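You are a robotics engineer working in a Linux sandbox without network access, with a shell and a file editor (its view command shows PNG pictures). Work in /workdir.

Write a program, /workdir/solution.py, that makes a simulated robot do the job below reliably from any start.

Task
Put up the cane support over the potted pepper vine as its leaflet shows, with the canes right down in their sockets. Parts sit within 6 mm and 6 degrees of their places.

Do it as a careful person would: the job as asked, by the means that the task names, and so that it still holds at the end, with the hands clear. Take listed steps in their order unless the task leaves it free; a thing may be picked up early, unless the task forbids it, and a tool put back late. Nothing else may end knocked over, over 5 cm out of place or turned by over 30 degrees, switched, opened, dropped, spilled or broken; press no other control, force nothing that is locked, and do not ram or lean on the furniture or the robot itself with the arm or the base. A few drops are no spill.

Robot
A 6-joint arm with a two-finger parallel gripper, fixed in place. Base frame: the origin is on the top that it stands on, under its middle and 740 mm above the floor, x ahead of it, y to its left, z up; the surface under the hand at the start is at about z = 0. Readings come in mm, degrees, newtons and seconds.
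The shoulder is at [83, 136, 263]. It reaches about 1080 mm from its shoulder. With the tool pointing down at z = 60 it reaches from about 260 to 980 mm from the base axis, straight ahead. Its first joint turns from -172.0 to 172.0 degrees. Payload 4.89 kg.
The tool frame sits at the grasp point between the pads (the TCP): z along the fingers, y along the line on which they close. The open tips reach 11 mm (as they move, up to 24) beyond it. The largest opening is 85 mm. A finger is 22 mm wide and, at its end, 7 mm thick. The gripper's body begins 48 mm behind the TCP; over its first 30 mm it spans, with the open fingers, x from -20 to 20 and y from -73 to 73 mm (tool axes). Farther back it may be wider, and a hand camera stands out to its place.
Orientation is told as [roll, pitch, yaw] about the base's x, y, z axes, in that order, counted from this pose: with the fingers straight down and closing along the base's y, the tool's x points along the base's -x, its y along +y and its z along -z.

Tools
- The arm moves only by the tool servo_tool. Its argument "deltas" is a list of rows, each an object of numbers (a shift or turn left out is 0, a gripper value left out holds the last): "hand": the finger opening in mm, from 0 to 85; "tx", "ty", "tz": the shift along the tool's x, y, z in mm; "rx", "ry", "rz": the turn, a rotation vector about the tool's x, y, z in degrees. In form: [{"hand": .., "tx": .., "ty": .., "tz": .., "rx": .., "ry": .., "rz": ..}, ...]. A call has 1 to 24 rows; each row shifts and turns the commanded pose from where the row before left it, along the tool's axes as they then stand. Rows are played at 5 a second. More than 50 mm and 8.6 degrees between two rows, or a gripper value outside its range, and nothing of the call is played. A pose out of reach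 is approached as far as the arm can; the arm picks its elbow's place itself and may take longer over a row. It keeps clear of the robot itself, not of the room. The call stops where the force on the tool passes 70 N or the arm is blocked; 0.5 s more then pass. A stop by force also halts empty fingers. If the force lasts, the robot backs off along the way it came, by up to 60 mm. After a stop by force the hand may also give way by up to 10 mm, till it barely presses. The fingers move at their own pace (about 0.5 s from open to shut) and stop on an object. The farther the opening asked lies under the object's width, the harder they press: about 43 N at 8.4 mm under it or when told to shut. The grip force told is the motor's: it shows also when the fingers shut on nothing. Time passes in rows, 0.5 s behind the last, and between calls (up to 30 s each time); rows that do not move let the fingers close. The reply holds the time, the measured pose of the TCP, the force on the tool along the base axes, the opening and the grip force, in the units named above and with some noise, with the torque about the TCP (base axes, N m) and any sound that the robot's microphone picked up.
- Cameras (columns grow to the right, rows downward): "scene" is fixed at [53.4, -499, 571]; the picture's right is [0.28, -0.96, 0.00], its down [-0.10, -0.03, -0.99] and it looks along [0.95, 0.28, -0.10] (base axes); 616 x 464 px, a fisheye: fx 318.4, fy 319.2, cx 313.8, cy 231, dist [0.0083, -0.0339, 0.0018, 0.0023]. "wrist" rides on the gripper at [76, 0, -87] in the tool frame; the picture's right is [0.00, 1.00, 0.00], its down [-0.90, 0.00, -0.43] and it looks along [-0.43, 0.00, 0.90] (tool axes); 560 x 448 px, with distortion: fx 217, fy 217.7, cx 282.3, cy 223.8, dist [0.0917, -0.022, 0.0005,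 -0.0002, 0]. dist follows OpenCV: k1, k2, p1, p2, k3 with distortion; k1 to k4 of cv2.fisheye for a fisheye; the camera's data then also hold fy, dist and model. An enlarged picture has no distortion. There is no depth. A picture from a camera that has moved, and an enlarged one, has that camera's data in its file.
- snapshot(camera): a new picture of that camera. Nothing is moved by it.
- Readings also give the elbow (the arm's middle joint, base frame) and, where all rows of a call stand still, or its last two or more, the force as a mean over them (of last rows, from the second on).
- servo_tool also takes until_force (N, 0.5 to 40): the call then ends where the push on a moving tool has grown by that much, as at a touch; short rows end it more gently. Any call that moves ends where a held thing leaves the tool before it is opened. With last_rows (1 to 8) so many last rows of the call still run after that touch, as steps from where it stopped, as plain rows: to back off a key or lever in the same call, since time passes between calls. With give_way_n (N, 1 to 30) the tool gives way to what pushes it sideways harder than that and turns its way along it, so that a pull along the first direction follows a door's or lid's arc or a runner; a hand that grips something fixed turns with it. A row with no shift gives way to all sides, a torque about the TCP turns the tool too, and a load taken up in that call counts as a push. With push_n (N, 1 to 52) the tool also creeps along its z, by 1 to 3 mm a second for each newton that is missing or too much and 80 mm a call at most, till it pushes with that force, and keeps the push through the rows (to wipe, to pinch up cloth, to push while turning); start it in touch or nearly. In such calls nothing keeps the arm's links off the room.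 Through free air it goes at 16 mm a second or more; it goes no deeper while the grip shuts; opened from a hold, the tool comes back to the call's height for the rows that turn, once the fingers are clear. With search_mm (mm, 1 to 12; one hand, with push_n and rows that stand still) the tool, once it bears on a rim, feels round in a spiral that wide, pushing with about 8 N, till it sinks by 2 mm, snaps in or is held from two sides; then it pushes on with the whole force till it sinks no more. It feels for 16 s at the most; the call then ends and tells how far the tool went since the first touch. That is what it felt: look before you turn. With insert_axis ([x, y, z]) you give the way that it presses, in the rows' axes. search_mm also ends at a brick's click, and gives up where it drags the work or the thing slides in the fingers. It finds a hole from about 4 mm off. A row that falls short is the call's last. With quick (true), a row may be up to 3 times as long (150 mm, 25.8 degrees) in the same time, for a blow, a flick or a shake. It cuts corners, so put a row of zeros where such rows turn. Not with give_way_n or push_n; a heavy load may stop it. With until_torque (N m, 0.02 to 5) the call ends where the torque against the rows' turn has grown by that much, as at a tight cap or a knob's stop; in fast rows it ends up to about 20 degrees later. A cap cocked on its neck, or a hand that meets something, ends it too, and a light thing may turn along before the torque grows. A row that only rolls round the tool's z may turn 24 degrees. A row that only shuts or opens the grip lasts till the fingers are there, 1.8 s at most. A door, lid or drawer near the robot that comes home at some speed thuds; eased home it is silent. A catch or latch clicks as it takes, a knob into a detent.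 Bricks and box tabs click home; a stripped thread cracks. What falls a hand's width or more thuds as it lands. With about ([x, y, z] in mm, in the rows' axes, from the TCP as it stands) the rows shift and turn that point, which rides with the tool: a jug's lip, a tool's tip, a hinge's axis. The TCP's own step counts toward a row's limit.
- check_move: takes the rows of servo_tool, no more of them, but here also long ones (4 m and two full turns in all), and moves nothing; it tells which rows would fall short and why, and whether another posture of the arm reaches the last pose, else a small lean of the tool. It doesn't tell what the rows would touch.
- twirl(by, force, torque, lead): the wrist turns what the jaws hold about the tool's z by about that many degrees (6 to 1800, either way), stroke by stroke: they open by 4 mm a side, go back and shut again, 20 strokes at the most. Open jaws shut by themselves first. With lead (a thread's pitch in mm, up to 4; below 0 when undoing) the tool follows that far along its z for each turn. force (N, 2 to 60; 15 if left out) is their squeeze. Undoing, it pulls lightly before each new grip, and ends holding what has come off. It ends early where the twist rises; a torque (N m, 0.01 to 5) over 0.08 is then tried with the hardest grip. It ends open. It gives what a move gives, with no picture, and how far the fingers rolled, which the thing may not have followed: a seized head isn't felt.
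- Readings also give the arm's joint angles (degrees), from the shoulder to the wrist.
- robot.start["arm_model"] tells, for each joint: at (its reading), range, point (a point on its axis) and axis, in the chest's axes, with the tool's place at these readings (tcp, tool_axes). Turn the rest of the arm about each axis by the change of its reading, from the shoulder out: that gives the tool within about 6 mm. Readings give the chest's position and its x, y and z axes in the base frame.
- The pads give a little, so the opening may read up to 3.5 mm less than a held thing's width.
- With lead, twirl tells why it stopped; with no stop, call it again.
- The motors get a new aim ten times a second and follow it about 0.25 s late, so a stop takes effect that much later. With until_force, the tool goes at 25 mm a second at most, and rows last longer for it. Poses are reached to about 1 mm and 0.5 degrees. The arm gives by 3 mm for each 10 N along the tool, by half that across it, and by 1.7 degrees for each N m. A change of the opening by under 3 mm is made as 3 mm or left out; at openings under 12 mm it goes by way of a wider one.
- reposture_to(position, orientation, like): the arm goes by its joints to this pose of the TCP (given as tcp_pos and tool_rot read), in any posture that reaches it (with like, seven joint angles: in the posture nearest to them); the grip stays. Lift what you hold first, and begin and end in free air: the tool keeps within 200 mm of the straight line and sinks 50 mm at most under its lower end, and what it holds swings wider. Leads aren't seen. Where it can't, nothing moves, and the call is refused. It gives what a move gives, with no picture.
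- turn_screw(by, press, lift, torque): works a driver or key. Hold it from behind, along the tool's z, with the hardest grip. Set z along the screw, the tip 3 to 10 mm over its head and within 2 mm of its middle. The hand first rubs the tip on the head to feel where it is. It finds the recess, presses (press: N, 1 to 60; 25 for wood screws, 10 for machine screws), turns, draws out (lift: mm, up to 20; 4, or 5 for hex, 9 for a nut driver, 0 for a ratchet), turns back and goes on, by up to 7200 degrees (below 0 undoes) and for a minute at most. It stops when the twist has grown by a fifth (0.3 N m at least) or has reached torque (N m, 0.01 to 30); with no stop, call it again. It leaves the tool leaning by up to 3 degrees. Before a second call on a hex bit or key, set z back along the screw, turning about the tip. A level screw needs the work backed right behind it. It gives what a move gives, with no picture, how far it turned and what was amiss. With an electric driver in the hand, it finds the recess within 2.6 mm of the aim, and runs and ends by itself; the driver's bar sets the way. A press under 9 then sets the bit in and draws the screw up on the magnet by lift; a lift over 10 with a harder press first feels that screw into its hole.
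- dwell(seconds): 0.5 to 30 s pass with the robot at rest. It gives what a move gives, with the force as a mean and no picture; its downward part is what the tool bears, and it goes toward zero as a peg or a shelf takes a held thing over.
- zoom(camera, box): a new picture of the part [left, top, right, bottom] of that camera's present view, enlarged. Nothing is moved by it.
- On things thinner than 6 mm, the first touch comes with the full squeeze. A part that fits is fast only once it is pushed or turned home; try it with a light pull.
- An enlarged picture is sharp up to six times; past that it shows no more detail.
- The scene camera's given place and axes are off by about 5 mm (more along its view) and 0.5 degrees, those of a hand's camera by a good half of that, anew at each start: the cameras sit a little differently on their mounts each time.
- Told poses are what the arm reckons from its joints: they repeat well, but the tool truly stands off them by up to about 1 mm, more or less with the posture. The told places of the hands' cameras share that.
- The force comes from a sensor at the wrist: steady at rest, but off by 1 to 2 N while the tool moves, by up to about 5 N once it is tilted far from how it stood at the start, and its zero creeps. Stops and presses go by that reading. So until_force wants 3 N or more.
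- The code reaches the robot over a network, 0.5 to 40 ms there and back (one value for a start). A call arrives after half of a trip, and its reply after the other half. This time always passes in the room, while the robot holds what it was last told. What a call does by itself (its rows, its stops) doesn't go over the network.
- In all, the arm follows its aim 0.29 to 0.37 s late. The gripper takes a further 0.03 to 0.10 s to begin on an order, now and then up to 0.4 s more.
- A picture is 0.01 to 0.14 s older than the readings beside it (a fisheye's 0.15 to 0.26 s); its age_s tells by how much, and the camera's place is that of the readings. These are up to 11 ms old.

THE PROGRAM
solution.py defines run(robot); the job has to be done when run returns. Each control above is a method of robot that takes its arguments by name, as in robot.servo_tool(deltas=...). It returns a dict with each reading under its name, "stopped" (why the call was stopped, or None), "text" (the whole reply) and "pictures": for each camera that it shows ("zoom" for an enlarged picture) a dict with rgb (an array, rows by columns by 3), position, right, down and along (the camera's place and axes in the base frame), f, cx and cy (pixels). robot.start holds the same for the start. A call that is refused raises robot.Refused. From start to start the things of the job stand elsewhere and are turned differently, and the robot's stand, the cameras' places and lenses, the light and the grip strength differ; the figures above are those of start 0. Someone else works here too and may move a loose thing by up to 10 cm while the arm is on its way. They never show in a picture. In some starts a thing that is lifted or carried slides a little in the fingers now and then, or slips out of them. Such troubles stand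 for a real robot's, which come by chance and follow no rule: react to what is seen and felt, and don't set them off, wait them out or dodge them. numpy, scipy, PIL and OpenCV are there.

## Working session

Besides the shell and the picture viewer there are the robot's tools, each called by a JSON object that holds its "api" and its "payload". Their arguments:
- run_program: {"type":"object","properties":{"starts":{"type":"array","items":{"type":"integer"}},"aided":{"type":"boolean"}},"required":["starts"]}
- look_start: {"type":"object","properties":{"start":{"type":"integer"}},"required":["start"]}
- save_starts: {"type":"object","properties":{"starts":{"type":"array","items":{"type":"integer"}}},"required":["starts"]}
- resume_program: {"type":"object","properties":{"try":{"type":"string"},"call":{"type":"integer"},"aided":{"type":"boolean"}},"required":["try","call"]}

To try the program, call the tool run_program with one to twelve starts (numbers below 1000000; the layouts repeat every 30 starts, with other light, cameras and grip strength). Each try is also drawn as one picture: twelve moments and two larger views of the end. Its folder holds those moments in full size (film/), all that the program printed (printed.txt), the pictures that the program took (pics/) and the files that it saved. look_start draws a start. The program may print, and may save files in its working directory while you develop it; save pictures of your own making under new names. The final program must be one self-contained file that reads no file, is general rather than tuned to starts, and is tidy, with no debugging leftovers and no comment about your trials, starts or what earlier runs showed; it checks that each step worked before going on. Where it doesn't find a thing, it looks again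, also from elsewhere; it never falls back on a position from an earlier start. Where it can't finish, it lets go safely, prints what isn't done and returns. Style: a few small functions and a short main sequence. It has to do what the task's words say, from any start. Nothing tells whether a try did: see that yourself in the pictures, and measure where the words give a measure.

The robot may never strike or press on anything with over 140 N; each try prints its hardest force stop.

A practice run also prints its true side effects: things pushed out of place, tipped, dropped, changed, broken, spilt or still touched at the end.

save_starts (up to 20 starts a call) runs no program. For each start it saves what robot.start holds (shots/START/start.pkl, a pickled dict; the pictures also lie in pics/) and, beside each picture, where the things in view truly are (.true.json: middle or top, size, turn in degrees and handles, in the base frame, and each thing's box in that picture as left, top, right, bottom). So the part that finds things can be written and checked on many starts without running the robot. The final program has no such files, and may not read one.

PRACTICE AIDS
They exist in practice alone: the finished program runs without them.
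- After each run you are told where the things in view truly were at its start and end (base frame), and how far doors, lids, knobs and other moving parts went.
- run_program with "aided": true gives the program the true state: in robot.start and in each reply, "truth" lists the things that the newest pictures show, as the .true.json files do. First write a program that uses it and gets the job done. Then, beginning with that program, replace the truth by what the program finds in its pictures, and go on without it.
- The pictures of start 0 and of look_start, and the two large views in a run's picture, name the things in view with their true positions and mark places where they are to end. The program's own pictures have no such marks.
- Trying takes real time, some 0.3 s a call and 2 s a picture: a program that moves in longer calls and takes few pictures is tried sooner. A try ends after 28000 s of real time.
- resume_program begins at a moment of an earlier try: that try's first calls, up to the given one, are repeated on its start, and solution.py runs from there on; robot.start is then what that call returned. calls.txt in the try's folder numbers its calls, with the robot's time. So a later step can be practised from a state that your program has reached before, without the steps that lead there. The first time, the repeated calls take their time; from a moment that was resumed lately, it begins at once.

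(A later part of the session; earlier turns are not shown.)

View /workdir/pics/m1.png

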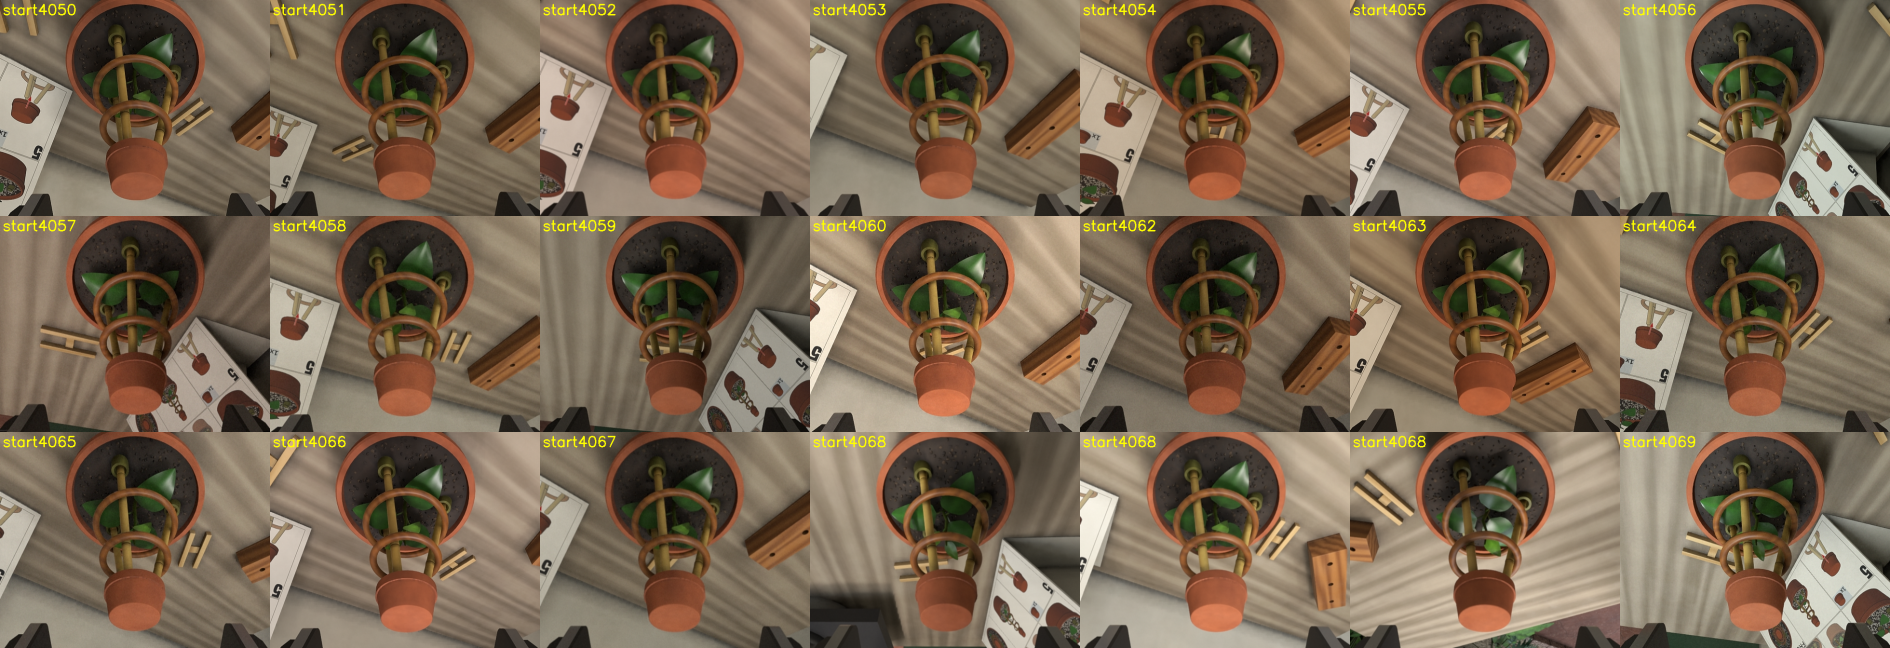

